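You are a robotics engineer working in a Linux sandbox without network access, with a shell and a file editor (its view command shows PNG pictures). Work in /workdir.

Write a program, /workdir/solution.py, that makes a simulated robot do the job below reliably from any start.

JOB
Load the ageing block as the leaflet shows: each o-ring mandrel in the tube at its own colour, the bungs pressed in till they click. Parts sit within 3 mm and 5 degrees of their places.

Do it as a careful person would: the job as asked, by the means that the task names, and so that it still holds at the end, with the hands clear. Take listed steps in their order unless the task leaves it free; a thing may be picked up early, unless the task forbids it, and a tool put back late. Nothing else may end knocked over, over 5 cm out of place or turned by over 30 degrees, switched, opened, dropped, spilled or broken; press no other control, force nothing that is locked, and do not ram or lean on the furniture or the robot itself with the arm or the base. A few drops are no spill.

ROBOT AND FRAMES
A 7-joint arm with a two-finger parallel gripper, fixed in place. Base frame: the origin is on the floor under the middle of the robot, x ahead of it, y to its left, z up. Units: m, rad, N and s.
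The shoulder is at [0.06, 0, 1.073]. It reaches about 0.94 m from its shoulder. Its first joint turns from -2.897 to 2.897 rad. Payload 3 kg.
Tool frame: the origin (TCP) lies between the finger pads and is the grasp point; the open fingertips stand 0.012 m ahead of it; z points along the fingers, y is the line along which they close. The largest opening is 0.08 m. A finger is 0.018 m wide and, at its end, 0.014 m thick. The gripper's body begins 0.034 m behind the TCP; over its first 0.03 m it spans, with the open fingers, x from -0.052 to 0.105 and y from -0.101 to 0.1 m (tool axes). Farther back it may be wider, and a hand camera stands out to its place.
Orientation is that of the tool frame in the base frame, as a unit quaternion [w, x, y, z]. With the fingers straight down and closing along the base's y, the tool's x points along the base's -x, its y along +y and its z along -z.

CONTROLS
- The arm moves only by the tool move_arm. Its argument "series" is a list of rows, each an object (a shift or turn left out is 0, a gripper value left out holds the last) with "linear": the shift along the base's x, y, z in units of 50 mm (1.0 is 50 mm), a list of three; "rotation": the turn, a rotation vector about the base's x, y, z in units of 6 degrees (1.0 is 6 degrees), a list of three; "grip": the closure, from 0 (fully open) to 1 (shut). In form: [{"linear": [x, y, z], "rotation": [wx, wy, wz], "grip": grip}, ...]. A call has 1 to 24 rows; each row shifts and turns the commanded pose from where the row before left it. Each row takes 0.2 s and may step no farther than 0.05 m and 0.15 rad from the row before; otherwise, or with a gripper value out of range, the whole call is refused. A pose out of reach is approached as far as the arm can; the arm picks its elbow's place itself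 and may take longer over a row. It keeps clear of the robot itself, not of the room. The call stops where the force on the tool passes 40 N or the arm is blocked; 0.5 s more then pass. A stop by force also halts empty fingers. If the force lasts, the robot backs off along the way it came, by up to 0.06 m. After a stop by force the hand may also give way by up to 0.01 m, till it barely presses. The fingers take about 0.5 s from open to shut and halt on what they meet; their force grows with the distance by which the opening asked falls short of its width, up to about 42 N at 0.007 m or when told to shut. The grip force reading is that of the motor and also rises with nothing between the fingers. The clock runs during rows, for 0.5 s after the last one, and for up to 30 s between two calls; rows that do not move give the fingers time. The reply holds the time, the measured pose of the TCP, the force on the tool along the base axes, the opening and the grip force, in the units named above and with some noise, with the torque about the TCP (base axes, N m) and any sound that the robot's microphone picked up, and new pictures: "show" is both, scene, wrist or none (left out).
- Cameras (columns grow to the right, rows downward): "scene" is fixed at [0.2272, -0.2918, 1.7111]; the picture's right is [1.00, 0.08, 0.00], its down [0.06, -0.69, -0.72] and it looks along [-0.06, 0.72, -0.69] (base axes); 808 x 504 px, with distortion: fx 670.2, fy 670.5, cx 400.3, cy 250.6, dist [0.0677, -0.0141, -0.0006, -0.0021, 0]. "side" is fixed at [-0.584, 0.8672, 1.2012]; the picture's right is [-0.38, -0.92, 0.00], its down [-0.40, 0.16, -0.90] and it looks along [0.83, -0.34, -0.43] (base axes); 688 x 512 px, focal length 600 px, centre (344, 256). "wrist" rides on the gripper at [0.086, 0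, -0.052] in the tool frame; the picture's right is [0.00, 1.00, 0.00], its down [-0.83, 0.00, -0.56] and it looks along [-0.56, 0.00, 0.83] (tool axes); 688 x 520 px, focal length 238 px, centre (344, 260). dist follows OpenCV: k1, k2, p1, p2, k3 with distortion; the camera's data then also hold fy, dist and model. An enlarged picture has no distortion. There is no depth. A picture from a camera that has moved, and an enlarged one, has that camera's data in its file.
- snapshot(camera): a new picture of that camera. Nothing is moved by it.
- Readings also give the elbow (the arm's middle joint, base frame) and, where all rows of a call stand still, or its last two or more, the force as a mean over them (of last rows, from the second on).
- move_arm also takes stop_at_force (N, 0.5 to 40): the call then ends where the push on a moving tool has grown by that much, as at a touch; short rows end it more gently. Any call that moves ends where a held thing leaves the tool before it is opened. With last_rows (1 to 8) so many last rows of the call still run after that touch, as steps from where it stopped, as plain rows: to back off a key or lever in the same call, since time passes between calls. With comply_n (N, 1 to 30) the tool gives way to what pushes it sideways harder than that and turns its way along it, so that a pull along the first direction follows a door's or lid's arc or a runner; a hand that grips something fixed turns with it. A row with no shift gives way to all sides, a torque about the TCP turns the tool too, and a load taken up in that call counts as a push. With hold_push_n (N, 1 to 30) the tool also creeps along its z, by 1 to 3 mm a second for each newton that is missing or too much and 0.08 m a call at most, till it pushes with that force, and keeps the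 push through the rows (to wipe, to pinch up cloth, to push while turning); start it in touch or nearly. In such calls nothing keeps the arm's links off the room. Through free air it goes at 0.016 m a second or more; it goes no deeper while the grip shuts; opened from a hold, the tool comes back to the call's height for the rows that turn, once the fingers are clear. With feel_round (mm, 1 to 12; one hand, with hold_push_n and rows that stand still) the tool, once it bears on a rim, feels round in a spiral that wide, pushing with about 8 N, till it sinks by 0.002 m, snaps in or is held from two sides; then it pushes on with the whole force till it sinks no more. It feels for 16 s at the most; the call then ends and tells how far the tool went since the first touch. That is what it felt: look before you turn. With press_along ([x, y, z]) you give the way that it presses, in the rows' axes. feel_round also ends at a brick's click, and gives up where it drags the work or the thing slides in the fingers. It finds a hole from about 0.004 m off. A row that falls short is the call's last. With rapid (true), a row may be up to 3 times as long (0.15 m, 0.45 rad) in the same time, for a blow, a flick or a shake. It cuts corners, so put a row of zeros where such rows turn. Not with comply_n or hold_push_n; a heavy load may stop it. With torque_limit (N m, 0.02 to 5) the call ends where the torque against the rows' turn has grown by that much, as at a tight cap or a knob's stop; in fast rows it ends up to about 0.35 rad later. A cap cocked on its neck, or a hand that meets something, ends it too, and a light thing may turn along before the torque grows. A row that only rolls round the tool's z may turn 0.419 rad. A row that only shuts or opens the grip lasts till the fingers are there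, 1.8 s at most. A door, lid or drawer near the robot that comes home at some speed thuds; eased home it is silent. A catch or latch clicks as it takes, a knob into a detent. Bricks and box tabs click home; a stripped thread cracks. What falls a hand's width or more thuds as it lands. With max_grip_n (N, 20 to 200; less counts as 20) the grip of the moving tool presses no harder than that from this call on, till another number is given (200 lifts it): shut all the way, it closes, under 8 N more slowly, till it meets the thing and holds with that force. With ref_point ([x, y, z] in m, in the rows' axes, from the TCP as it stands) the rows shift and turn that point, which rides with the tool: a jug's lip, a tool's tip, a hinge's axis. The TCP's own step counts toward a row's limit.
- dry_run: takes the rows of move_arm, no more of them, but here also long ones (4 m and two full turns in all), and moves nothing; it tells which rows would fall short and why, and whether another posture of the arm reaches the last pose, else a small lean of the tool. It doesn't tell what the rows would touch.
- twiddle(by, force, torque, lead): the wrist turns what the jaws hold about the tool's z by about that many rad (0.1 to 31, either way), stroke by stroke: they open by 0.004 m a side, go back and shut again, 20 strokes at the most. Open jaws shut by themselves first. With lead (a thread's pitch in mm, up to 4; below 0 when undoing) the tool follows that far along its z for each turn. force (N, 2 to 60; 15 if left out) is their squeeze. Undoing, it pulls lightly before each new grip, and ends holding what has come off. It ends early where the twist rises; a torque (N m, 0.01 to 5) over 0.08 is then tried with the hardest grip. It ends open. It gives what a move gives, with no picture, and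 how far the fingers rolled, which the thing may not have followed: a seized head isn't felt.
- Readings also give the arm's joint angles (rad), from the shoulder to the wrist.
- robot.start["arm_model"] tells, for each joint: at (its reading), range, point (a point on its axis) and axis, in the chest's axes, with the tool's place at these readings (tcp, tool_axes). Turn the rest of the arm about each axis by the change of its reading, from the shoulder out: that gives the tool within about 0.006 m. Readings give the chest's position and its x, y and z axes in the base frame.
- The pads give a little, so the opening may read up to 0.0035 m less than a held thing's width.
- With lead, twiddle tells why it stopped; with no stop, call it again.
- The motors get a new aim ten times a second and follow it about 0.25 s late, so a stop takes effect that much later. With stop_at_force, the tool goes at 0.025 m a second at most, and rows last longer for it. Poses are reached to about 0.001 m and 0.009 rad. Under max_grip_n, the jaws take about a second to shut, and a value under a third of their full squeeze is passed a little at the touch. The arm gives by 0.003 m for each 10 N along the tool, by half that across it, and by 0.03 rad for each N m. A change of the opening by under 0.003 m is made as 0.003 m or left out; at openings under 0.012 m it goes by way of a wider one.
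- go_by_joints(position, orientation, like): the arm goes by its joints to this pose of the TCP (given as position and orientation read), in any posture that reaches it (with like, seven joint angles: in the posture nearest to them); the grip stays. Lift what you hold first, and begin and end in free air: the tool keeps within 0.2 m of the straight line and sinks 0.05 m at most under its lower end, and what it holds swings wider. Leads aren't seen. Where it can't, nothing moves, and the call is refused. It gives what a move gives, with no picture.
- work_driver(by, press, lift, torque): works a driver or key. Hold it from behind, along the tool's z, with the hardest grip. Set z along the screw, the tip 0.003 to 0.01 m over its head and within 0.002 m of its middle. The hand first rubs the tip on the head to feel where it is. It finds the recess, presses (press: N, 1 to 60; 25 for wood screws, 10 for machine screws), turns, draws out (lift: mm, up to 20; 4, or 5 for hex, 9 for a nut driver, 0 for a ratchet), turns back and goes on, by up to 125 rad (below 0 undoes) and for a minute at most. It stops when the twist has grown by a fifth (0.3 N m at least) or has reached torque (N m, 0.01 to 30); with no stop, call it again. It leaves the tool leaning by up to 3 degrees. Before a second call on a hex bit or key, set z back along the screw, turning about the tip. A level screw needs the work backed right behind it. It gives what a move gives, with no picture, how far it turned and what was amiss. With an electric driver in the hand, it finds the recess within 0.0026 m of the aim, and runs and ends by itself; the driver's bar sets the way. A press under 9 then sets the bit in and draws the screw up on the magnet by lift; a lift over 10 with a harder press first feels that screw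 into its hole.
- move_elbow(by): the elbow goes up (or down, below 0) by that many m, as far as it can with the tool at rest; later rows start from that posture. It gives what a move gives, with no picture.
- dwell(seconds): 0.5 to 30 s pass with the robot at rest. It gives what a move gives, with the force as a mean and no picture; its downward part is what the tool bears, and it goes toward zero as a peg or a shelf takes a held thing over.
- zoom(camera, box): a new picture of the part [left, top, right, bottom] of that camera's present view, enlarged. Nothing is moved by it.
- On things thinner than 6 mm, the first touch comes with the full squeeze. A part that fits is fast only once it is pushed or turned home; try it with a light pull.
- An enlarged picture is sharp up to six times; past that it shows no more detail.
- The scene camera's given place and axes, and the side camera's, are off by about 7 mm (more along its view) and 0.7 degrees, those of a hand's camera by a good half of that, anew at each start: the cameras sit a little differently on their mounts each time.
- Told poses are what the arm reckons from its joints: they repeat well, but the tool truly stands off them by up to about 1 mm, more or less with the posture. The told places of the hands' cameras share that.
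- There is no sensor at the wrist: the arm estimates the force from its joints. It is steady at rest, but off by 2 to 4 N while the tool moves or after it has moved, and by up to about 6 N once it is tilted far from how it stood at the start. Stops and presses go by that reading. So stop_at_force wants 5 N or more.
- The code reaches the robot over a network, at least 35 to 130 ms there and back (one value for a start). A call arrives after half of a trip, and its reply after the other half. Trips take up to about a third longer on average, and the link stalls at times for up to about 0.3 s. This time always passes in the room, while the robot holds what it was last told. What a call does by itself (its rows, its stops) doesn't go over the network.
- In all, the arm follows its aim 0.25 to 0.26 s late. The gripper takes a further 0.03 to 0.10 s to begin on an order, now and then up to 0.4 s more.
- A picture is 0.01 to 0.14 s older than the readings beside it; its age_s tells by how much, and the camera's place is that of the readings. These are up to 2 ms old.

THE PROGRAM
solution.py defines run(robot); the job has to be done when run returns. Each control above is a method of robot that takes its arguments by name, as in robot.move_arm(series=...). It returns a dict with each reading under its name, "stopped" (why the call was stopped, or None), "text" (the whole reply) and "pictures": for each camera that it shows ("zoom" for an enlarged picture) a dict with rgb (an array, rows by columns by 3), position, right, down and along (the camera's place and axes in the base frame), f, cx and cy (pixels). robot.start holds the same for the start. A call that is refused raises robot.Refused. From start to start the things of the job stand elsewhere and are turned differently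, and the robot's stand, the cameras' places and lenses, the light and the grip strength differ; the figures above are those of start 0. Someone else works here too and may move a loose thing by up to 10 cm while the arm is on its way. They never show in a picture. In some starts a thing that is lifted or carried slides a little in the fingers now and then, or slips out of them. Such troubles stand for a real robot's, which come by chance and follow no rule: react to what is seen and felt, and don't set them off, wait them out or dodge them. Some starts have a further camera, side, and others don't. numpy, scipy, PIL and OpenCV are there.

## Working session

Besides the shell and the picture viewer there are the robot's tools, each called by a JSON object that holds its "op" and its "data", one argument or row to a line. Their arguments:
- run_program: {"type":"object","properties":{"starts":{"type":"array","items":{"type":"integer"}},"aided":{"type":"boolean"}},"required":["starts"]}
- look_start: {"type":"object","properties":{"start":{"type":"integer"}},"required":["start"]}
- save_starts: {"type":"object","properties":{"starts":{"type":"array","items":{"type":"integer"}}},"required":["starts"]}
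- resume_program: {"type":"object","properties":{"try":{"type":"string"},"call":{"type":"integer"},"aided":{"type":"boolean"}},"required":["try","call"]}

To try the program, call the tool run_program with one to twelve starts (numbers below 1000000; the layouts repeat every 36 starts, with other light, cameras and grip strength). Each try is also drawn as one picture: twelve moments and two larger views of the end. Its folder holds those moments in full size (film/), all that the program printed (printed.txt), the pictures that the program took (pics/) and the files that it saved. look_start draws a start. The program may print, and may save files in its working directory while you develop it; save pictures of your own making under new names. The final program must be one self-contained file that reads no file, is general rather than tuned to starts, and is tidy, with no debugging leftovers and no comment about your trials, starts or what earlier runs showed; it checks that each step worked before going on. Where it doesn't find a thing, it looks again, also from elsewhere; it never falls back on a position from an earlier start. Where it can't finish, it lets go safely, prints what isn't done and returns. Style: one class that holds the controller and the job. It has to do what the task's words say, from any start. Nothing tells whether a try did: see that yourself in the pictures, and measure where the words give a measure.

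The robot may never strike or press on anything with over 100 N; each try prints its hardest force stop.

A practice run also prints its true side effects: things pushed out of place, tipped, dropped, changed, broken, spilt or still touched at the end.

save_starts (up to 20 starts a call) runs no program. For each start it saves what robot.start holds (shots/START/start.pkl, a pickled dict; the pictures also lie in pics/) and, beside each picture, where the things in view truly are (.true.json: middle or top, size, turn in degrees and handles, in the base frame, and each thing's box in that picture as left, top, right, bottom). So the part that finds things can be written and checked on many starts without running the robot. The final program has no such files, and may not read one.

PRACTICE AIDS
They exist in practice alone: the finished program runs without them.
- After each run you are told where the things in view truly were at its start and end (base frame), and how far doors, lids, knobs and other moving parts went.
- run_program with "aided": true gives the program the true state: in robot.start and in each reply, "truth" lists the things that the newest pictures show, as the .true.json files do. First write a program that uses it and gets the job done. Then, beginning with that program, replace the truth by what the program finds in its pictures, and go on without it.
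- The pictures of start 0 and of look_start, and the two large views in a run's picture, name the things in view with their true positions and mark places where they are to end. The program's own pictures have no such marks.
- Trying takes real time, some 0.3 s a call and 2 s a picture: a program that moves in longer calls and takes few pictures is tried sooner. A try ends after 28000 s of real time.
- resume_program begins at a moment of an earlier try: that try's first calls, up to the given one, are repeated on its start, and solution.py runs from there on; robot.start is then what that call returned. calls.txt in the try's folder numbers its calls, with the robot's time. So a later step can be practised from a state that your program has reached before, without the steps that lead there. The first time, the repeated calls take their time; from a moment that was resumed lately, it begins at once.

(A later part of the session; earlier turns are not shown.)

```bash
cd /workdir; cp final_v2.py solution.py; cat src/10_head.py src/15_parts.py src/20_geom.py src/30_view.py src/35_hand.py
```

```text
"""Loads the tube ageing block: tubes, mandrels by colour, bungs, vent pipes.

Everything is located with the hand camera, which is first calibrated on the block.
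Parts are found by their colours and measured by fitting their outlines to edges.
Grasps and paths are chosen against a model of the hand and of what stands on the bench.
A pose is a 4 x 4 matrix; a part's frame has its origin in the foot and z along its axis.
"""
import functools
import itertools
from types import SimpleNamespace as Record

import cv2
import numpy as np
from scipy.optimize import least_squares
from scipy.spatial.transform import Rotation

MM = 0.001
DEG = np.pi / 180
UP = np.array([0.0, 0.0, 1.0])

# The robot.
SHOULDER = np.array([0.06, 0.0, 1.073])
CAMERA_MOUNT = np.array([0.086, 0.0, -0.052])
FULL_OPENING = 80 * MM
FINGERTIP, FINGER_WIDTH = 12 * MM, 18 * MM
WRIST_BEHIND, WRIST_ASIDE = 0.207, 0.088
WRIST_NEAREST, WRIST_REACH = 0.213, 0.705
WRIST_RANGE = (-100 * DEG, 190 * DEG)
ROW_SHIFT, ROW_TURN = 35 * MM, 0.12
GRASP_GAP, TIGHT_GAP, RELEASE_GAP = 16 * MM, 5 * MM, 8 * MM
LEANS = np.array([0, 12, -12, 24, -24, 32, -32, 39, -39, 45, -45, 50, -50]) * DEG

# The bench's height only guides the first look; the views from above clear the leaflet by this height.
USUAL_BENCH_HEIGHT = 0.73
OVERHEAD = 0.31

# The block; its frame lies in the middle of its top, with x along the stations.
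STATIONS = ("red", "black", "blue", "green")
BLOCK_SIZE = np.array([240, 75, 55]) * MM
STATION_X = (np.arange(4) - 1.5) * 57.2 * MM
HOLE_Y, HOLE_RADIUS = 9 * MM, 16.8 * MM
PATCH_Y, PATCH_SIZE = -23.5 * MM, np.array([38, 19]) * MM

# The leaflet's face: width, length up the slope, lean from the vertical.
LEAFLET_WIDTH, LEAFLET_LENGTH, LEAFLET_LEAN = 0.425, 0.303, 30 * DEG

# Which way each material's logarithmic RGB differs from a neutral grey.
TINTS = {
    "red": (0.8, -0.35, -0.45),
    "green": (-0.45, 0.8, -0.35),
    "blue": (-0.7, 0.0, 0.7),
    "black": (-0.4, -0.4, -0.4),
    "rubber": (0.6, 0.2, -0.8),
    "glass": (-0.8, 0.55, 0.25),
    "band": (0.5, 0.0, -0.5),
    "plain": (0.0, 0.0, 0.0),
}

# Colours as they differ from the bench's: brightness, red over green, yellow over blue; and their spread.
SHADE_AXES = np.array([[1 / 3, 1 / 3, 1 / 3], [1, -1, 0], [0.5, 0.5, -1]], np.float32)
SHADES = {
    "bench": ((-0.05, 0.0, 0.0), (0.2, 0.035, 0.045)),
    "card": ((-0.2, 0.075, 0.135), (0.5, 0.04, 0.055)),
    "slate": ((-0.6, 0.02, 0.04), (0.3, 0.04, 0.045)),
    "glass": ((-0.55, -0.16, 0.02), (0.4, 0.07, 0.08)),
    "rubber": ((-0.25, 0.18, 0.44), (0.35, 0.08, 0.14)),
    "red": ((-0.8, 0.65, 0.52), (0.7, 0.25, 0.22)),
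    "green": ((-0.9, -0.35, 0.2), (0.6, 0.17, 0.11)),
    "blue": ((-0.8, -0.22, -0.43), (0.6, 0.14, 0.2)),
    "black": ((-1.6, 0.05, 0.06), (0.55, 0.1, 0.1)),
}

# The square holders of tubes and pipes, each with four holes; `floor` is the height of a part's foot in a hole.
HOLDERS = {
    "tube": Record(width=110 * MM, pitch=62 * MM, floor=4 * MM),
    "pipe": Record(width=70 * MM, pitch=46 * MM, floor=5 * MM),
}
HOLDER_HEIGHT = 22 * MM

# The grid on which views of the bench are compared.
CELL = 3 * MM

# The sideways nudges to try in setting a part in, along the tool's x and y.
NUDGES = np.array([(0, 0), (0, 0), (2, 0), (-2, 0), (0, 2), (0, -2), (4, 0), (-4, 0)]) * MM

# How far a bung is twisted, and how high over its seat; then each push's forces, and how far it goes on after them.
TWIST, TWIST_HEIGHT = 85 * DEG, 6 * MM
PUSHES = (((16, 25), 0.0), ((16, 25, 30), 0.0), ((16, 25, 30), 2 * MM), ((16, 25, 30), 3.5 * MM))

# The share of its width that a bung keeps where it gives in the grip.
BUNG_SQUASH = 0.81


def o_ring(height):
    """Profile corners of one ring on a mandrel, and of the stem above it."""
    corners = [(9 + 2.4 * np.sin(angle), height - 2.4 * np.cos(angle), "own") for angle in np.arange(-1, 8) * 30 * DEG]
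    return [(6.8, height - 1, "own"), *corners, (6.8, height + 1, "plain")]


# The parts are turned shapes, listed in the leaflet's order. A profile runs from the foot to the top:
# radius and height in mm, and the material from there on ("own" is a mandrel's colour).
# hold, width: how far from the foot the fingers take it, and how wide it is there.
# entry, seat: over the block's top, the rim that the foot passes and where the foot ends up.
# body, core: heights at which its shade shows, and within what radius.
# falls: the tilts in degrees at which it may lie. rights: those from which it stands up when let go.
KINDS = {
    "tube": Record(
        profile=[(0, 0, "glass"), (14, 0, "glass"), (15, 1.5, "glass"), (15, 73, "band"), (15, 79, "glass"),
                 (15, 85, "glass"), (0, 85, "glass")],
        length=85 * MM, radius=15 * MM, hold=76 * MM, width=30 * MM, entry=0.0, seat=-40 * MM,
        shade="glass", body=np.array([12, 30, 48, 66]) * MM, core=12 * MM,
        falls=(90, 180), rights=(0,)),
    "mandrel": Record(
        profile=[(0, 0, "plain"), (11, 0, "plain"), (12, 1, "plain"), (12, 4.5, "plain"), (6.8, 4.5, "plain"),
                 *o_ring(14.5), *o_ring(26.5), *o_ring(38.5), (6.8, 48, "own"), (6.95, 48.2, "own"),
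                 (6.95, 63, "own"), (6.05, 64, "own"), (0, 64, "own")],
        length=64 * MM, radius=12 * MM, hold=62 * MM, width=14 * MM, entry=45 * MM, seat=-36 * MM,
        shade=None, body=np.array([27, 39, 52, 62]) * MM, core=6 * MM,
        falls=(91, 180), rights=(0,)),
    "bung": Record(
        profile=[(0, 0, "rubber"), (11, 0, "rubber"), (12.7, 6, "rubber"), (12.7, 12.5, "rubber"),
                 (16.5, 12.5, "rubber"), (16.5, 23, "rubber"), (15.6, 24, "rubber"), (5.65, 24, "rubber"),
                 (4.4, 20, "rubber"), (4.4, 5, "rubber"), (0, 5, "rubber")],
        length=24 * MM, radius=16.5 * MM, hold=22 * MM, width=33 * MM, entry=45 * MM, seat=33 * MM,
        shade="rubber", body=np.array([22]) * MM, core=15 * MM,
        falls=(90, 70, 180), rights=(0, 10, 20)),
    "pipe": Record(
        profile=[(0, 0, "plain"), (3.2, 0, "plain"), (4, 1.2, "plain"), (4, 17, "plain"), (7, 17, "plain"),
                 (7, 28, "plain"), (4, 28, "plain"), (4, 62, "plain"), (2.9, 62, "black"), (2.9, 50, "black"),
                 (0, 50, "black")],
        length=62 * MM, radius=7 * MM, hold=52 * MM, width=8 * MM, entry=57 * MM, seat=40 * MM,
        shade="slate", body=np.array([23, 40, 55]) * MM, core=4 * MM,
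        falls=(93, 82), rights=()),
}

# The least edge support for a part seen from afar, in a search, from close by and in its seat;
# and by how much another pose in the fingers has to fit better to count as a slide.
SURE = {
    "tube": Record(afar=0.3, found=0.27, close=0.28, seated=0.3, slid=0.1),
    "mandrel": Record(afar=0.5, found=0.4, close=0.45, seated=0.27, slid=0.06),
    "bung": Record(afar=0.66, found=0.52, close=0.55, seated=0.5, slid=0.15),
    "pipe": Record(afar=0.36, found=0.42, close=0.5, seated=0.45, slid=0.1),
}
def make_pose(position, turn=(0.0, 0.0, 0.0)):
    """The pose with this position and rotation (a matrix or a rotation vector)."""
    pose = np.eye(4)
    pose[:3, :3] = turn if np.ndim(turn) == 2 else Rotation.from_rotvec(turn).as_matrix()
    pose[:3, 3] = position
    return pose


def raised(pose, height):
    return make_pose(UP * height) @ pose


def apply(pose, points):
    return np.asarray(points) @ pose[:3, :3].T + pose[:3, 3]


def unit(vectors):
    vectors = np.asarray(vectors, float)
    return vectors / (np.linalg.norm(vectors, axis=-1, keepdims=True) + 1e-12)


def wrap(angle):
    return (angle + np.pi) % (2 * np.pi) - np.pi


def heading(angle):
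    return np.stack([np.cos(angle), np.sin(angle), np.zeros_like(angle)], axis=-1)


def bearing(point):
    """The direction in which a point lies from the shoulder."""
    return np.arctan2(point[1] - SHOULDER[1], point[0] - SHOULDER[0])


def polar(point):
    """A point's bearing, and its level distance from the shoulder."""
    return bearing(point), np.hypot(*(point - SHOULDER)[:2])


def tool_axes(yaw, lean=0.0):
    """Fingers down and the camera towards yaw; a lean tips the fingers away from the camera."""
    x = heading(yaw)
    upright = np.column_stack([x, np.cross(-UP, x), -UP])
    return upright @ Rotation.from_rotvec([0, -lean, 0]).as_matrix()


def lattice(*axes):
    """All combinations of the given values, one to a row."""
    return np.stack(np.meshgrid(*axes, indexing="ij"), axis=-1).reshape(-1, len(axes))


def span(reach, step):
    count = int(round(reach / step))
    return np.arange(-count, count + 1) * step


def make_view(picture):
    """A picture with its camera; `log` holds the logarithm of its colours, `screens` the boxes that hide things."""
    return Record(
        log=np.log(picture["rgb"].astype(np.float32) + 12),
        eye=np.array(picture["position"], float),
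        axes=np.array([picture["right"], picture["down"], picture["along"]], float),
        focal=picture["f"],
        centre=np.array([picture["cx"], picture["cy"]]) - 0.5,
        radial=np.array(picture.get("dist", (0.0, 0.0)))[:2],
        tool=None,
        screens=[],
        slopes={},
    )


def project(view, points):
    """Pixel coordinates; far outside the picture for points behind the camera."""
    local = (points - view.eye) @ view.axes.T
    flat = local[..., :2] / np.maximum(local[..., 2:], 1e-3)
    if view.radial.any():
        r2 = np.minimum((flat**2).sum(-1, keepdims=True), 1.0)
        flat = flat * (1 + view.radial[0] * r2 + view.radial[1] * r2**2)
    return np.where(local[..., 2:] > 1e-3, flat * view.focal + view.centre, -1e4)


def pixel_size(view, point):
    return max((point - view.eye) @ view.axes[2], 0.02) / view.focal


def in_picture(view, pixels, margin=1):
    height, width = view.log.shape[:2]
    return ((pixels > margin) & (pixels < (width - 1 - margin, height - 1 - margin))).all(-1)


def sample(image, pixels):
    """The image's values at pixels of any shape; zero outside it."""
    flat = np.clip(pixels.reshape(-1, 2), -1e4, 1e4).astype(np.float32)
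    padded = np.resize(flat, (len(flat) // 1024 + 1, 1024, 2))
    values = cv2.remap(image, padded, None, cv2.INTER_LINEAR)
    return values.reshape(-1, *image.shape[2:])[: len(flat)].reshape(*pixels.shape[:-1], *image.shape[2:])


def ramp(value, low, high):
    return np.clip((value - low) / (high - low), 0, 1)


def peaks(score, floor, distance):
    """Indices of a map's local maxima over the floor, best first."""
    size = 2 * distance + 1
    tops = cv2.dilate(score.astype(np.float32), np.ones((size, size), np.uint8))
    found = np.argwhere((score.astype(np.float32) >= tops) & (score > floor))
    kept = []
    for index in found[np.argsort(-score[tuple(found.T)])]:
        if all(np.abs(index - other).max() > distance for other in kept):
            kept.append(index)
    return kept


def block_likeness(view, poses):
    """How well the four patches stand out, each in its colour, from a pale top at each pose."""
    inside = lattice([-11 * MM, 0, 11 * MM], [-3 * MM, 3 * MM], [0.0])
    beside = lattice([-27.5 * MM, 27.5 * MM], [-3 * MM, 3 * MM], [0.0])
    patches = lattice(STATION_X, [PATCH_Y], [0.0])[:, None] + np.vstack([inside, beside])
    points = np.einsum("nij,ksj->nksi", poses[:, :3, :3], patches) + poses[:, None, None, :3, 3]
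    pixels = project(view, points)
    colours = sample(view.log, pixels)
    step = colours[:, :, : len(inside)] - colours[:, :, len(inside):].mean(2, keepdims=True)
    tinted = (step * np.array([TINTS[name] for name in STATIONS])[:, None]).sum(-1)
    likeness = ramp(tinted, 0.05, 0.45) * ramp(-step.mean(-1), 0.1, 0.4)
    return (likeness.mean(2) * in_picture(view, pixels).all(2)).prod(1) ** 0.25


def spot_block(view, height):
    """The likeliest pose of the block's top in one picture, and its likeness."""
    xs = ys = span(1.0, 5 * MM)
    cells = lattice(xs, ys, [height])
    blueness = sample(view.log, project(view, cells)) @ TINTS["blue"]
    blueness = cv2.blur(blueness.reshape(len(xs), len(ys)).astype(np.float32), (3, 3))
    blueness -= cv2.blur(blueness, (15, 15))
    spots = [np.array([xs[i], ys[j], height]) for i, j in peaks(blueness, 0.1, 3)[:40]]
    blue_patch = make_pose([-STATION_X[STATIONS.index("blue")], -PATCH_Y, 0])
    turns = np.array([make_pose([0, 0, 0], UP * yaw) @ blue_patch for yaw in np.arange(0, 360, 2) * DEG])
    best = (0.0, None)
    for spot in spots:
        poses = np.concatenate([make_pose(spot + shift) @ turns for shift in lattice(*[span(4 * MM, 4 * MM)] * 2, [0])])
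        likeness = block_likeness(view, poses)
        if likeness.max() > best[0]:
            best = (likeness.max(), poses[likeness >= 0.98 * likeness.max()].mean(0))
    if best[1] is None:
        return best
    return best[0], make_pose(best[1][:3, 3], UP * np.arctan2(best[1][1, 0], best[1][0, 0]))


def make_box(pose, low, high):
    """A box by its corners in the frame of a pose; with rows of corners, several boxes."""
    return Record(pose=pose, low=np.array(low, float), high=np.array(high, float))


def hand_box(tool, opening, rows=slice(None)):
    """The hand as boxes, or some of them. The fingers come last."""
    gap = opening / 2 / MM
    boxes = np.array([
        [(-22, -102, -75), (22, 102, -34)],
        [(-33, -102, -122), (33, 102, -75)],
        [(-53, -18, -88), (-22, 18, -41)],
        [(65, -22, -88), (117, 22, -40)],
        [(22, -8, -102), (75, 8, -68)],
        [(-80, -85, -260), (80, 85, -104)],
        [(-11, gap, -34), (11, gap + 27, -14)],
        [(-11, -gap - 27, -34), (11, -gap, -14)],
        [(-10, gap, -14), (10, gap + 19, -5)],
        [(-10, -gap - 19, -14), (10, -gap, -5)],
        [(-9, gap, -5), (9, gap + 14, 12)],
        [(-9, -gap - 14, -5), (9, -gap, 12)],
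    ]) * MM
    return make_box(tool, boxes[rows, 0], boxes[rows, 1])


def tip_box(tool, opening):
    return hand_box(tool, opening, slice(-2, None))


def hand_view(picture, tool, opening, mount):
    """A view of the hand camera, placed by the tool's pose and the calibrated mount."""
    view = make_view(picture)
    view.tool, view.opening, view.told_axes = tool, opening, view.axes
    aim_view(view, mount)
    return view


def aim_view(view, mount):
    view.eye = apply(view.tool, CAMERA_MOUNT + mount[:3])
    view.axes = Rotation.from_rotvec(mount[3:]).as_matrix() @ view.told_axes


def hidden_by(view, box, points):
    """Which points have the box between them and the eye."""
    to_box = np.linalg.inv(box.pose)
    eye = apply(to_box, view.eye)
    rays = (apply(to_box, points) - eye)[..., None, :]
    rays = np.where(np.abs(rays) < 1e-9, 1e-9, rays)
    first, second = (box.low - eye) / rays, (box.high - eye) / rays
    enter, leave = np.minimum(first, second).max(-1), np.maximum(first, second).min(-1)
    return ((enter < leave) & (enter > 0) & (enter < 1)).any(-1)


def hidden_by_hand(view, points):
    if view.tool is None:
        return np.zeros(points.shape[:-1], bool)
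    hand = hand_box(view.tool, view.opening + 3 * MM, [0, 6, 7, 8, 9, 10, 11])
    return hidden_by(view, make_box(view.tool, hand.low - 1 * MM, hand.high + 1 * MM), points)
```

```bash
cd /workdir; cat src/40_edges.py src/45_partfit.py
```

```text
def make_edges(points, along, outward, tint, weight):
    """Edge samples: place, direction, the side to which the tint fades (no tint: any contrast)."""
    count = len(points)
    return Record(points=np.asarray(points, float), along=np.broadcast_to(along, (count, 3)),
                  outward=np.broadcast_to(outward, (count, 3)), tint=np.broadcast_to(tint, (count, 3)),
                  weight=np.broadcast_to(weight, (count,)))


def join_edges(groups):
    return Record(**{key: np.concatenate([vars(group)[key] for group in groups]) for key in vars(groups[0])})


def some_edges(edges, keep):
    return Record(**{key: value[keep] for key, value in vars(edges).items()})


def unhidden(view, edges, pose, floor=0.0):
    """The edges that are in the picture, not behind the hand or a screen and not under the height `floor`."""
    points = apply(pose, edges.points)
    shows = (points[:, 2] > floor) & in_picture(view, project(view, points), 4) & ~hidden_by_hand(view, points)
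    for box in view.screens:
        shows &= ~hidden_by(view, box, points)
    return some_edges(edges, shows)


def rectangle_edges(middle, size, count, tint, weight):
    """The border of a level rectangle, with so many samples to a side."""
    steps = np.linspace(-0.43, 0.43, count)[:, None]
    return join_edges([make_edges((outward / 2 + steps * np.cross(UP, outward)) * [*size, 0] + middle,
                                  np.cross(UP, outward), outward, tint, weight)
                       for outward in heading(np.arange(4) * 90 * DEG)])


def hole_edges(middle, radius, count, weight):
    radial = heading(np.linspace(0, 2 * np.pi, count, endpoint=False))
    return make_edges(middle + radial * radius, np.cross(UP, radial), radial, unit(TINTS["black"]), weight)


def block_edges(holes=range(4)):
    """The borders of the patches and of the given holes; with holes missing, that of the top as well."""
    groups = [rectangle_edges([x, PATCH_Y, 0], PATCH_SIZE, 9, unit(TINTS["black"]), 1.0) for x in STATION_X]
    groups += [hole_edges([STATION_X[index], HOLE_Y, 0], HOLE_RADIUS, 24, 0.5) for index in holes]
    if len(holes) < 4:
        groups.append(rectangle_edges(np.zeros(3), BLOCK_SIZE[:2], 20, np.zeros(3), 0.4))
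    return join_edges(groups)


def edge_normals(view, edges, pose):
    """Where the edges lie in the picture, and their outward normals there."""
    pixels = project(view, apply(pose, edges.points))
    along = unit(project(view, apply(pose, edges.points + 1e-4 * edges.along)) - pixels)
    normals = along[:, ::-1] * [1, -1]
    outward = project(view, apply(pose, edges.points + 1e-4 * edges.outward)) - pixels
    return pixels, normals * np.where((outward * normals).sum(-1, keepdims=True) < 0, -1, 1)


def contrast(view, blur, pixels, normals, tint):
    """The colour step across and along the expected edges, at a blur given in pixels."""
    blur = round(max(blur, 0.8) * 4) / 4
    if blur not in view.slopes:
        smooth = cv2.GaussianBlur(view.log, (0, 0), blur)
        gain = np.hypot(blur, 1.0) * 2.5 / 8
        view.slopes[blur] = [cv2.Sobel(smooth, -1, *order, scale=gain) for order in ((1, 0), (0, 1))]
    right, down = (sample(slope, pixels) for slope in view.slopes[blur])
    nx, ny = normals[..., :1].astype(np.float32), normals[..., 1:].astype(np.float32)
    tinted = tint.any(-1)
    steps = []
    for step in (-right * nx - down * ny, right * ny - down * nx):
        steps.append(np.where(tinted, np.einsum("...c,...c", step, tint.astype(np.float32)),
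                              0.4 * np.sqrt(np.einsum("...c,...c", step, step))))
    return np.maximum(steps[0], 0), steps[1]


def edge_support(view, edges, poses, blur):
    """For each of some nearby poses, the share of the edges that the picture bears out."""
    middle = poses[len(poses) // 2]
    _, normals = edge_normals(view, edges, middle)
    blur = blur / pixel_size(view, apply(middle, edges.points.mean(0)))
    shares = []
    for chunk in np.array_split(poses, len(poses) // 500 + 1):
        pixels = project(view, edges.points @ chunk[:, :3, :3].transpose(0, 2, 1) + chunk[:, None, :3, 3])
        across, along = contrast(view, blur, pixels, normals, edges.tint)
        shares.append(across**2 / (across**2 + 4 * along**2 + 0.04**2) @ edges.weight)
    return np.concatenate(shares) / edges.weight.sum()


def find_edges(view, edges, pose, reach):
    """The nearest strong edge within reach of each sample: pixels, normals and trust."""
    pixels, normals = edge_normals(view, edges, pose)
    size = pixel_size(view, apply(pose, edges.points.mean(0)))
    reach = max(reach / size, 1.5)
    steps = np.arange(-np.ceil(reach) - 1, np.ceil(reach) + 2)
    line = pixels[:, None] + steps[:, None] * normals[:, None]
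    across, along = contrast(view, 0.2 * MM / size, line, normals[:, None], edges.tint[:, None])
    before, here, after = across[:, :-2], across[:, 1:-1], across[:, 2:]
    trust = (here >= before) * (here > after) * here**2 / (here**2 + 4 * along[:, 1:-1] ** 2 + 0.05**2)
    best = (np.sqrt(here) * trust * np.exp(-((steps[1:-1] / reach) ** 2))).argmax(1)
    before, here, after, trust = (values[np.arange(len(best)), best] for values in (before, here, after, trust))
    offset = steps[1:-1][best] + np.clip(0.5 * (after - before) / (2 * here - before - after + 1e-9), -0.5, 0.5)
    trust = trust * edges.weight * in_picture(view, pixels, reach + 2)
    return pixels + offset[:, None] * normals, normals, trust


def shifted(pose, pivot, twists):
    """The pose moved by each twist: a shift, and a turn about the pivot."""
    moves = np.tile(np.eye(4), (len(twists), 1, 1))
    moves[:, :3, :3] = Rotation.from_rotvec(twists[:, 3:]).as_matrix()
    moves[:, :3, 3] = twists[:, :3] + pivot - moves[:, :3, :3] @ pivot
    return moves @ pose


def snap_to_edges(sightings, pose, pivot, freedoms, reach):
    """Refines a pose on pairs of a view and its edges; a row of `freedoms` is a twist of a size that may be needed."""
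    start, amounts = pose, np.zeros(len(freedoms))
    size = max(pixel_size(view, pivot) for view, _ in sightings)

    def gaps_at(trial):
        return np.concatenate([
            ((project(view, apply(trial, edges.points)) - pixels) * normals).sum(1) * pixel_size(view, pivot)
            for (view, edges), (pixels, normals, _) in zip(sightings, found)])

    for reach in np.geomspace(reach, 0.4 * MM, 4):
        found = [find_edges(view, edges, pose, reach) for view, edges in sightings]
        trust, scale = np.concatenate([each[2] for each in found]), max(0.3 * reach, 0.4 * size)
        for _ in range(3):
            trials = shifted(start, pivot, (amounts + np.eye(len(amounts) + 1, len(amounts), -1) * 1e-3) @ freedoms)
            gaps = np.array([gaps_at(trial) for trial in trials])
            slopes = (gaps[1:] - gaps[0]) * 1e3
            weighted = slopes * trust / (1 + (gaps[0] / scale) ** 2) ** 2 / (0.7 * MM) ** 2
            amounts -= np.linalg.solve(weighted @ slopes.T + np.eye(len(amounts)), weighted @ gaps[0] + amounts)
        pose = shifted(start, pivot, amounts[None] @ freedoms)[0]
    return pose


def shift_along(direction, amount):
    return np.r_[np.asarray(direction) * amount, 0.0, 0.0, 0.0]


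def turn_about(axis, amount):
    return np.r_[0.0, 0.0, 0.0, np.asarray(axis) * amount]


def best_fit(fits):
    """Of some pairs of a pose and its edge support, that with the most support."""
    return max(fits, key=lambda fit: fit[1])


def fit_pose(view, edges_at, pose, sweep, freedoms, step=1 * MM):
    """Searches the twists in `sweep` round a pose and refines the best: (pose, edge support)."""
    edges = edges_at(pose)
    if len(edges.points) < 20:
        return pose, 0.0
    pivot = apply(pose, edges.points.mean(0))
    poses = shifted(pose, pivot, sweep)
    sparse = some_edges(edges, slice(None, None, len(edges.points) // 200 + 1))
    support = edge_support(view, sparse, poses, 0.5 * step)
    ends = edges.points[[edges.points[:, 2].argmin(), edges.points[:, 2].argmax()]]
    places = (ends @ poses[:, :3, :3].transpose(0, 2, 1) + poses[:, None, :3, 3])
    pixels = project(view, places)
    best = (pose, 0.0)
    for _ in range(3):
        index = support.argmax()
        if support[index] <= 0:
            break
        edges = edges_at(poses[index])
        if len(edges.points) >= 20:
            pivot = apply(poses[index], edges.points.mean(0))
            fitted = snap_to_edges([(view, edges)], poses[index], pivot, freedoms, 1.2 * step)
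            best = best_fit([best, (fitted, edge_support(view, edges, fitted[None], 0.25 * MM)[0])])
        support[np.abs(pixels - pixels[index]).max((1, 2)) * pixel_size(view, pivot) < 1.5 * step] = 0
    return best


LEVEL_FREEDOMS = np.array([shift_along([1, 0, 0], 3 * MM), shift_along([0, 1, 0], 3 * MM)])


def fit_block(view, pose, reach, holes=range(4), loose=False):
    """The block's pose from a picture; `loose` also frees its height, for an uncalibrated camera."""
    edges = unhidden(view, block_edges(holes), pose)
    step = max(reach / 8, 1 * MM)
    sweep = lattice(span(reach, step), span(reach, step), [0], [0], [0], span(reach * 4, step * 8))
    freedoms = [*LEVEL_FREEDOMS, turn_about(UP, 2 * DEG)] + [shift_along(UP, 5 * MM)] * loose
    return fit_pose(view, lambda _: edges, pose, sweep, np.array(freedoms), step * (1 + loose))


def calibrate(views, poses):
    """The camera's mount correction and the block's pose, from views of the block and its pose in each."""
    edges = block_edges()
    first = make_pose(np.median([pose[:3, 3] for pose in poses], axis=0), poses[0][:3, :3])
    prior = np.array([4 * MM] * 3 + [0.7 * DEG] * 3 + [20 * MM] * 3 + [3 * DEG])

    def unpack(values):
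        values = values * prior
        return values[:6], make_pose(values[6:9] + first[:3, 3], UP * values[9]) @ make_pose([0, 0, 0], first[:3, :3])

    def gaps(values):
        mount, block = unpack(values)
        result = []
        for view, (found, normals, trust) in zip(views, sightings):
            aim_view(view, mount)
            gap = ((project(view, apply(block, edges.points)) - found) * normals).sum(1)
            result.append(gap * np.sqrt(trust) * pixel_size(view, block[:3, 3]) / (0.5 * MM))
        return np.concatenate(result + [values])

    values = np.zeros(len(prior))
    for reach in (1.5 * MM, 1 * MM, 0.6 * MM):
        sightings = []
        for view, pose in zip(views, poses):
            found, normals, trust = find_edges(view, edges, pose, reach)
            sightings.append((found, normals, trust * ~hidden_by_hand(view, apply(pose, edges.points))))
        values = least_squares(gaps, values, loss="soft_l1", f_scale=0.5).x
        mount, block = unpack(values)
        poses = [block] * len(views)
        for view in views:
            aim_view(view, mount)
    return mount, block


def make_part(kind, pose, colour=None):
    """`station` is set once the part is in the block."""
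    return Record(kind=kind, colour=colour, pose=pose, station=None, score=0.0)


def colour_for(kind, station):
    """The colour of the part that belongs in a station; only mandrels have one."""
    return STATIONS[station] if kind == "mandrel" else None


def lowest_point(kind, tilt):
    """How far a part that is tilted so far reaches over its foot's middle; negative for under it."""
    return min(height * np.cos(tilt) - radius * abs(np.sin(tilt)) for radius, height, _ in KINDS[kind].profile) * MM


def rest_pose(kind, point, tilt, yaw):
    """The pose of a part that rests on a level top with its middle over a point, tilted towards yaw."""
    pose = make_pose([0, 0, 0], UP * yaw) @ make_pose([0, 0, 0], [0, tilt, 0])
    pose[:3, 3] = point - pose[:3, 2] * [1, 1, 0] * KINDS[kind].length / 2 - UP * lowest_point(kind, tilt)
    return pose


def part_box(kind, pose):
    radius = KINDS[kind].radius
    return make_box(pose, [[-radius, -radius, 0.0]], [[radius, radius, KINDS[kind].length]])


def axis_point(part, height):
    return apply(part.pose, [0, 0, height])


def middle_of(part):
    return axis_point(part, KINDS[part.kind].length / 2)


def top_of(part):
    return axis_point(part, KINDS[part.kind].length)


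def tilt_of(pose):
    return np.arccos(np.clip(pose[2, 2], -1, 1))


def is_lying(pose):
    return abs(pose[2, 2]) < 0.8


def yaw_of(pose):
    return np.arctan2(-pose[0, 1], pose[1, 1])


@functools.cache
def section(kind):
    """A part's cross-section as a mask, by height and radius in steps of 0.1 mm, slightly shrunk."""
    corners = np.array([corner[:2] for corner in KINDS[kind].profile]) * 10 + [0, 10]
    mask = cv2.fillPoly(np.zeros((900, 200), np.uint8), [np.round(corners).astype(np.int32)], 1)
    return cv2.erode(mask, np.ones((5, 5), np.uint8)).astype(bool)


def meets_part(kind, points, rays):
    """Which rays, from points in the part's frame, run into the part."""
    ways = points[:, None] + unit(rays)[:, None] * np.geomspace(0.6 * MM, 50 * MM, 40)[:, None]
    rows = np.clip(ways[..., 2] * 1e4 + 10.5, 0, 899).astype(int)
    columns = np.clip(np.hypot(ways[..., 0], ways[..., 1]) * 1e4 + 0.5, 0, 199).astype(int)
    return section(kind)[rows, columns].any(1)


def part_edges(part, eye):
    """The edges of a part that show from an eye given in the part's frame."""
    profile = KINDS[part.kind].profile
    corners = np.array([corner[:2] for corner in profile]) * MM
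    tints = [np.array(TINTS[part.colour if corner[2] == "own" else corner[2]]) for corner in profile]
    runs = unit(np.diff(corners, axis=0))
    distance, towards = np.hypot(*eye[:2]) + 1e-9, np.arctan2(eye[1], eye[0])
    grazing = corners[:-1, 0] * runs[:, 1] + (eye[2] - corners[:-1, 1]) * runs[:, 0]
    outlines, creases = [], []

    def swept(section_points, radial):
        return radial * section_points[..., :1] + UP * section_points[..., 1:]

    for index, run in enumerate(runs):
        length = np.linalg.norm(corners[index + 1] - corners[index])
        if abs(grazing[index]) < abs(run[1]) * distance and length > 2 * MM and run[1] > 0:
            shares = np.linspace(0.08, 0.92, int(length / (1.5 * MM)) + 1)[:, None]
            for side in (-1, 1):
                radial = heading(towards + side * np.arccos(grazing[index] / (run[1] * distance)))
                points = swept(corners[index] + shares * length * run, radial)
                outlines.append(make_edges(points, swept(run, radial), radial, unit(tints[index]), 1.0))
        if index == 0:
            continue
        angles = np.linspace(-np.pi, np.pi, max(int(corners[index, 0] / (0.22 * MM)), 28), endpoint=False)
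        radial = heading(towards + angles)
        points, along = swept(corners[index], radial), np.cross(UP, radial)
        before, after = (runs[i, 1] * distance * np.cos(angles) > grazing[i] for i in (index - 1, index))
        bend = runs[index - 1, 0] * run[1] - runs[index - 1, 1] * run[0]
        rim = make_edges(points, along, swept(run, radial), unit(tints[index - 1] - tints[index]), 1.0)
        if rim.tint.any() or bend > 0.6:
            creases.append(some_edges(rim, before & after))
        if rim.tint.any() and part.kind == "tube":
            creases.append(some_edges(make_edges(points, along, UP, np.zeros(3), 0.5), ~before & ~after))
        if bend > 0:
            for facing, outward, tint in ((before & ~after, runs[index - 1], tints[index - 1]),
                                          (after & ~before, -run, tints[index])):
                outlines.append(some_edges(make_edges(points, along, swept(outward, radial), unit(tint), 1.0), facing))
    outline = join_edges(outlines)
    outline.tint[meets_part(part.kind, outline.points, outline.points - eye)] = 0
    edges = join_edges([outline] + creases)
    if part.kind == "tube":
        return edges
    return some_edges(edges, ~meets_part(part.kind, edges.points, eye - edges.points))


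def with_gleam(edges, eye, up):
    """A lying pipe's sides hardly show, but a bright stripe runs along it; eye and up are in its own frame."""
    middle = np.arctan2(*(unit(eye[:2]) + up[:2])[::-1])
    heights = np.arange(3, 61, 1.5) * MM
    radii = np.where(np.abs(heights - 22.5 * MM) < 5.5 * MM, 7 * MM, 4 * MM)
    stripe = [make_edges(np.outer(radii, heading(middle + side * 22 * DEG)) + np.outer(heights, UP), UP,
                         heading(middle + side * 90 * DEG), -unit(TINTS["black"]), 1.0) for side in (-1, 1)]
    edges.weight = np.where(np.abs(edges.along[:, 2]) > 0.5, 0.2, 1.0)
    return join_edges([edges, *stripe])


def shown_edges(part, pose, eye):
    """The edges of a part at a pose that show from an eye given in the part's frame."""
    edges = part_edges(part, eye)
    return with_gleam(edges, eye, pose[2, :3]) if part.kind == "pipe" and is_lying(pose) else edges


def visible_edges(view, part, pose, floor=0.0, squash=1.0):
    """A part's edges in a view, leaving out those under the height `floor` or behind the hand.

    `squash` is the share of its width that the fingers leave it.
    """
    across = pose[:3, :3].T @ view.tool[:3, 1]
    shape = np.eye(3) - (1 - squash) * np.outer(across, across)
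    edges = shown_edges(part, pose, np.linalg.solve(shape, apply(np.linalg.inv(pose), view.eye)))
    edges.points, edges.along = edges.points @ shape, edges.along @ shape
    return unhidden(view, edges, pose, floor)


def fit_resting(view, part, reach, floor=0.0, rise=0.3 * MM, lean=0.2 * DEG):
    """A part's pose near where it is believed to be; `rise` and `lean` are the doubts about it."""
    lying = is_lying(part.pose)
    freedoms = [*LEVEL_FREEDOMS, shift_along(UP, rise), turn_about(part.pose[:3, 1], lean + 2 * DEG * lying),
                turn_about(UP, 5 * DEG) if lying else turn_about(part.pose[:3, 0], lean)]
    step = max(0.8 * MM, pixel_size(view, middle_of(part)) * 1.5)
    turns = span(2.5 * reach / KINDS[part.kind].length * lying, 3 * step / KINDS[part.kind].length)
    sweep = lattice(span(reach, step), span(reach, step), span(rise // MM * MM, 1 * MM), [0], [0], turns)
    edges_at = functools.partial(visible_edges, view, part, floor=floor)
    return fit_pose(view, edges_at, part.pose, sweep, np.array(freedoms), step)


def fit_in_space(views, part, floor):
    """Refines a part's pose on several views at once, and notes their support as its score."""
    freedoms = [*LEVEL_FREEDOMS]
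    if is_lying(part.pose):
        freedoms += [shift_along(UP, 3 * MM), turn_about(part.pose[:3, 1], 5 * DEG), turn_about(UP, 5 * DEG)]
    for reach in (2.5 * MM, 1.2 * MM):
        sightings = [(view, visible_edges(view, part, part.pose, floor)) for view in views]
        sightings = [(view, edges) for view, edges in sightings if len(edges.points) >= 20]
        if len(sightings) < 2:
            part.score = 0.0
            return
        part.pose = snap_to_edges(sightings, part.pose, middle_of(part), np.array(freedoms), reach)
    part.score = np.median([edge_support(view, edges, part.pose[None], 0.25 * MM)[0] for view, edges in sightings])


def fit_seated(view, part, block, rise=0.3 * MM):
    """The pose of a part in the block, from what shows of it over the thing that it sits in."""
    floor = block[2, 3] + (0.0 if part.kind == "mandrel" else KINDS[part.kind].entry)
    return fit_resting(view, part, 2.5 * MM, floor, rise, 0.5 * DEG)


def fit_held(view, part, grip, across, along, swing):
    """The pose of a part in the fingers, near the pose `grip` in the tool frame.

    The pads leave it free in their plane: to shift across and along its axis, and to swing, by up to these amounts.
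    """
    pose = view.tool @ grip
    x, y, z = pose[:3, :3].T
    twists = np.array([shift_along(x, 1.0), shift_along(z, 1.0), turn_about(y, 1.0)])
    sweep = lattice(span(across, 1 * MM), span(along, 1 * MM), span(swing, 2 * MM / KINDS[part.kind].length)) @ twists
    doubts = np.minimum([[across], [along / 4], [swing / 4]], [[2 * MM], [2 * MM], [3 * DEG]])
    freedoms = np.array([*twists * doubts, shift_along(y, 0.5 * MM), turn_about(x, 0.3 * DEG)])
    return best_fit(fit_pose(view, functools.partial(visible_edges, view, part, squash=squash), pose, sweep, freedoms)
                    for squash in (1.0, BUNG_SQUASH)[: 1 + (part.kind == "bung")])


def between_pads(grip):
    """A part's pose in the tool frame once the pads have squared and centred it, unless they hold it by its ends."""
    if abs(grip[1, 2]) > 0.9:
        return grip
    axis = unit(grip[:3, 2] * [1, 0, 1])
    return make_pose(grip[:3, 3] * [1, 0, 1], np.column_stack([np.cross([0, 1, 0], axis), [0, 1, 0], axis]))


def follow_grip(view, part, grip):
    """The held part's pose in the tool frame, which was `grip`; a slide counts only if it fits clearly better."""
    fits = [fit_held(view, part, grip, 3 * MM, 0.4 * MM, 1 * DEG)]
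    for slide, doubt in ((4 * MM, 0.0), (14 * MM, 0.03)):
        pose, support = fit_held(view, part, grip, slide, slide, slide * 2 * DEG / MM)
        fits.append((pose, support - SURE[part.kind].slid - doubt))
    return np.linalg.inv(view.tool) @ best_fit(fits)[0]


def plumb(tool, grip, foot):
    """The tool's pose, turned no more than needed, that has the held part upright with its foot at a point."""
    return make_pose(foot, UP * yaw_of(tool @ grip)) @ np.linalg.inv(grip)
```

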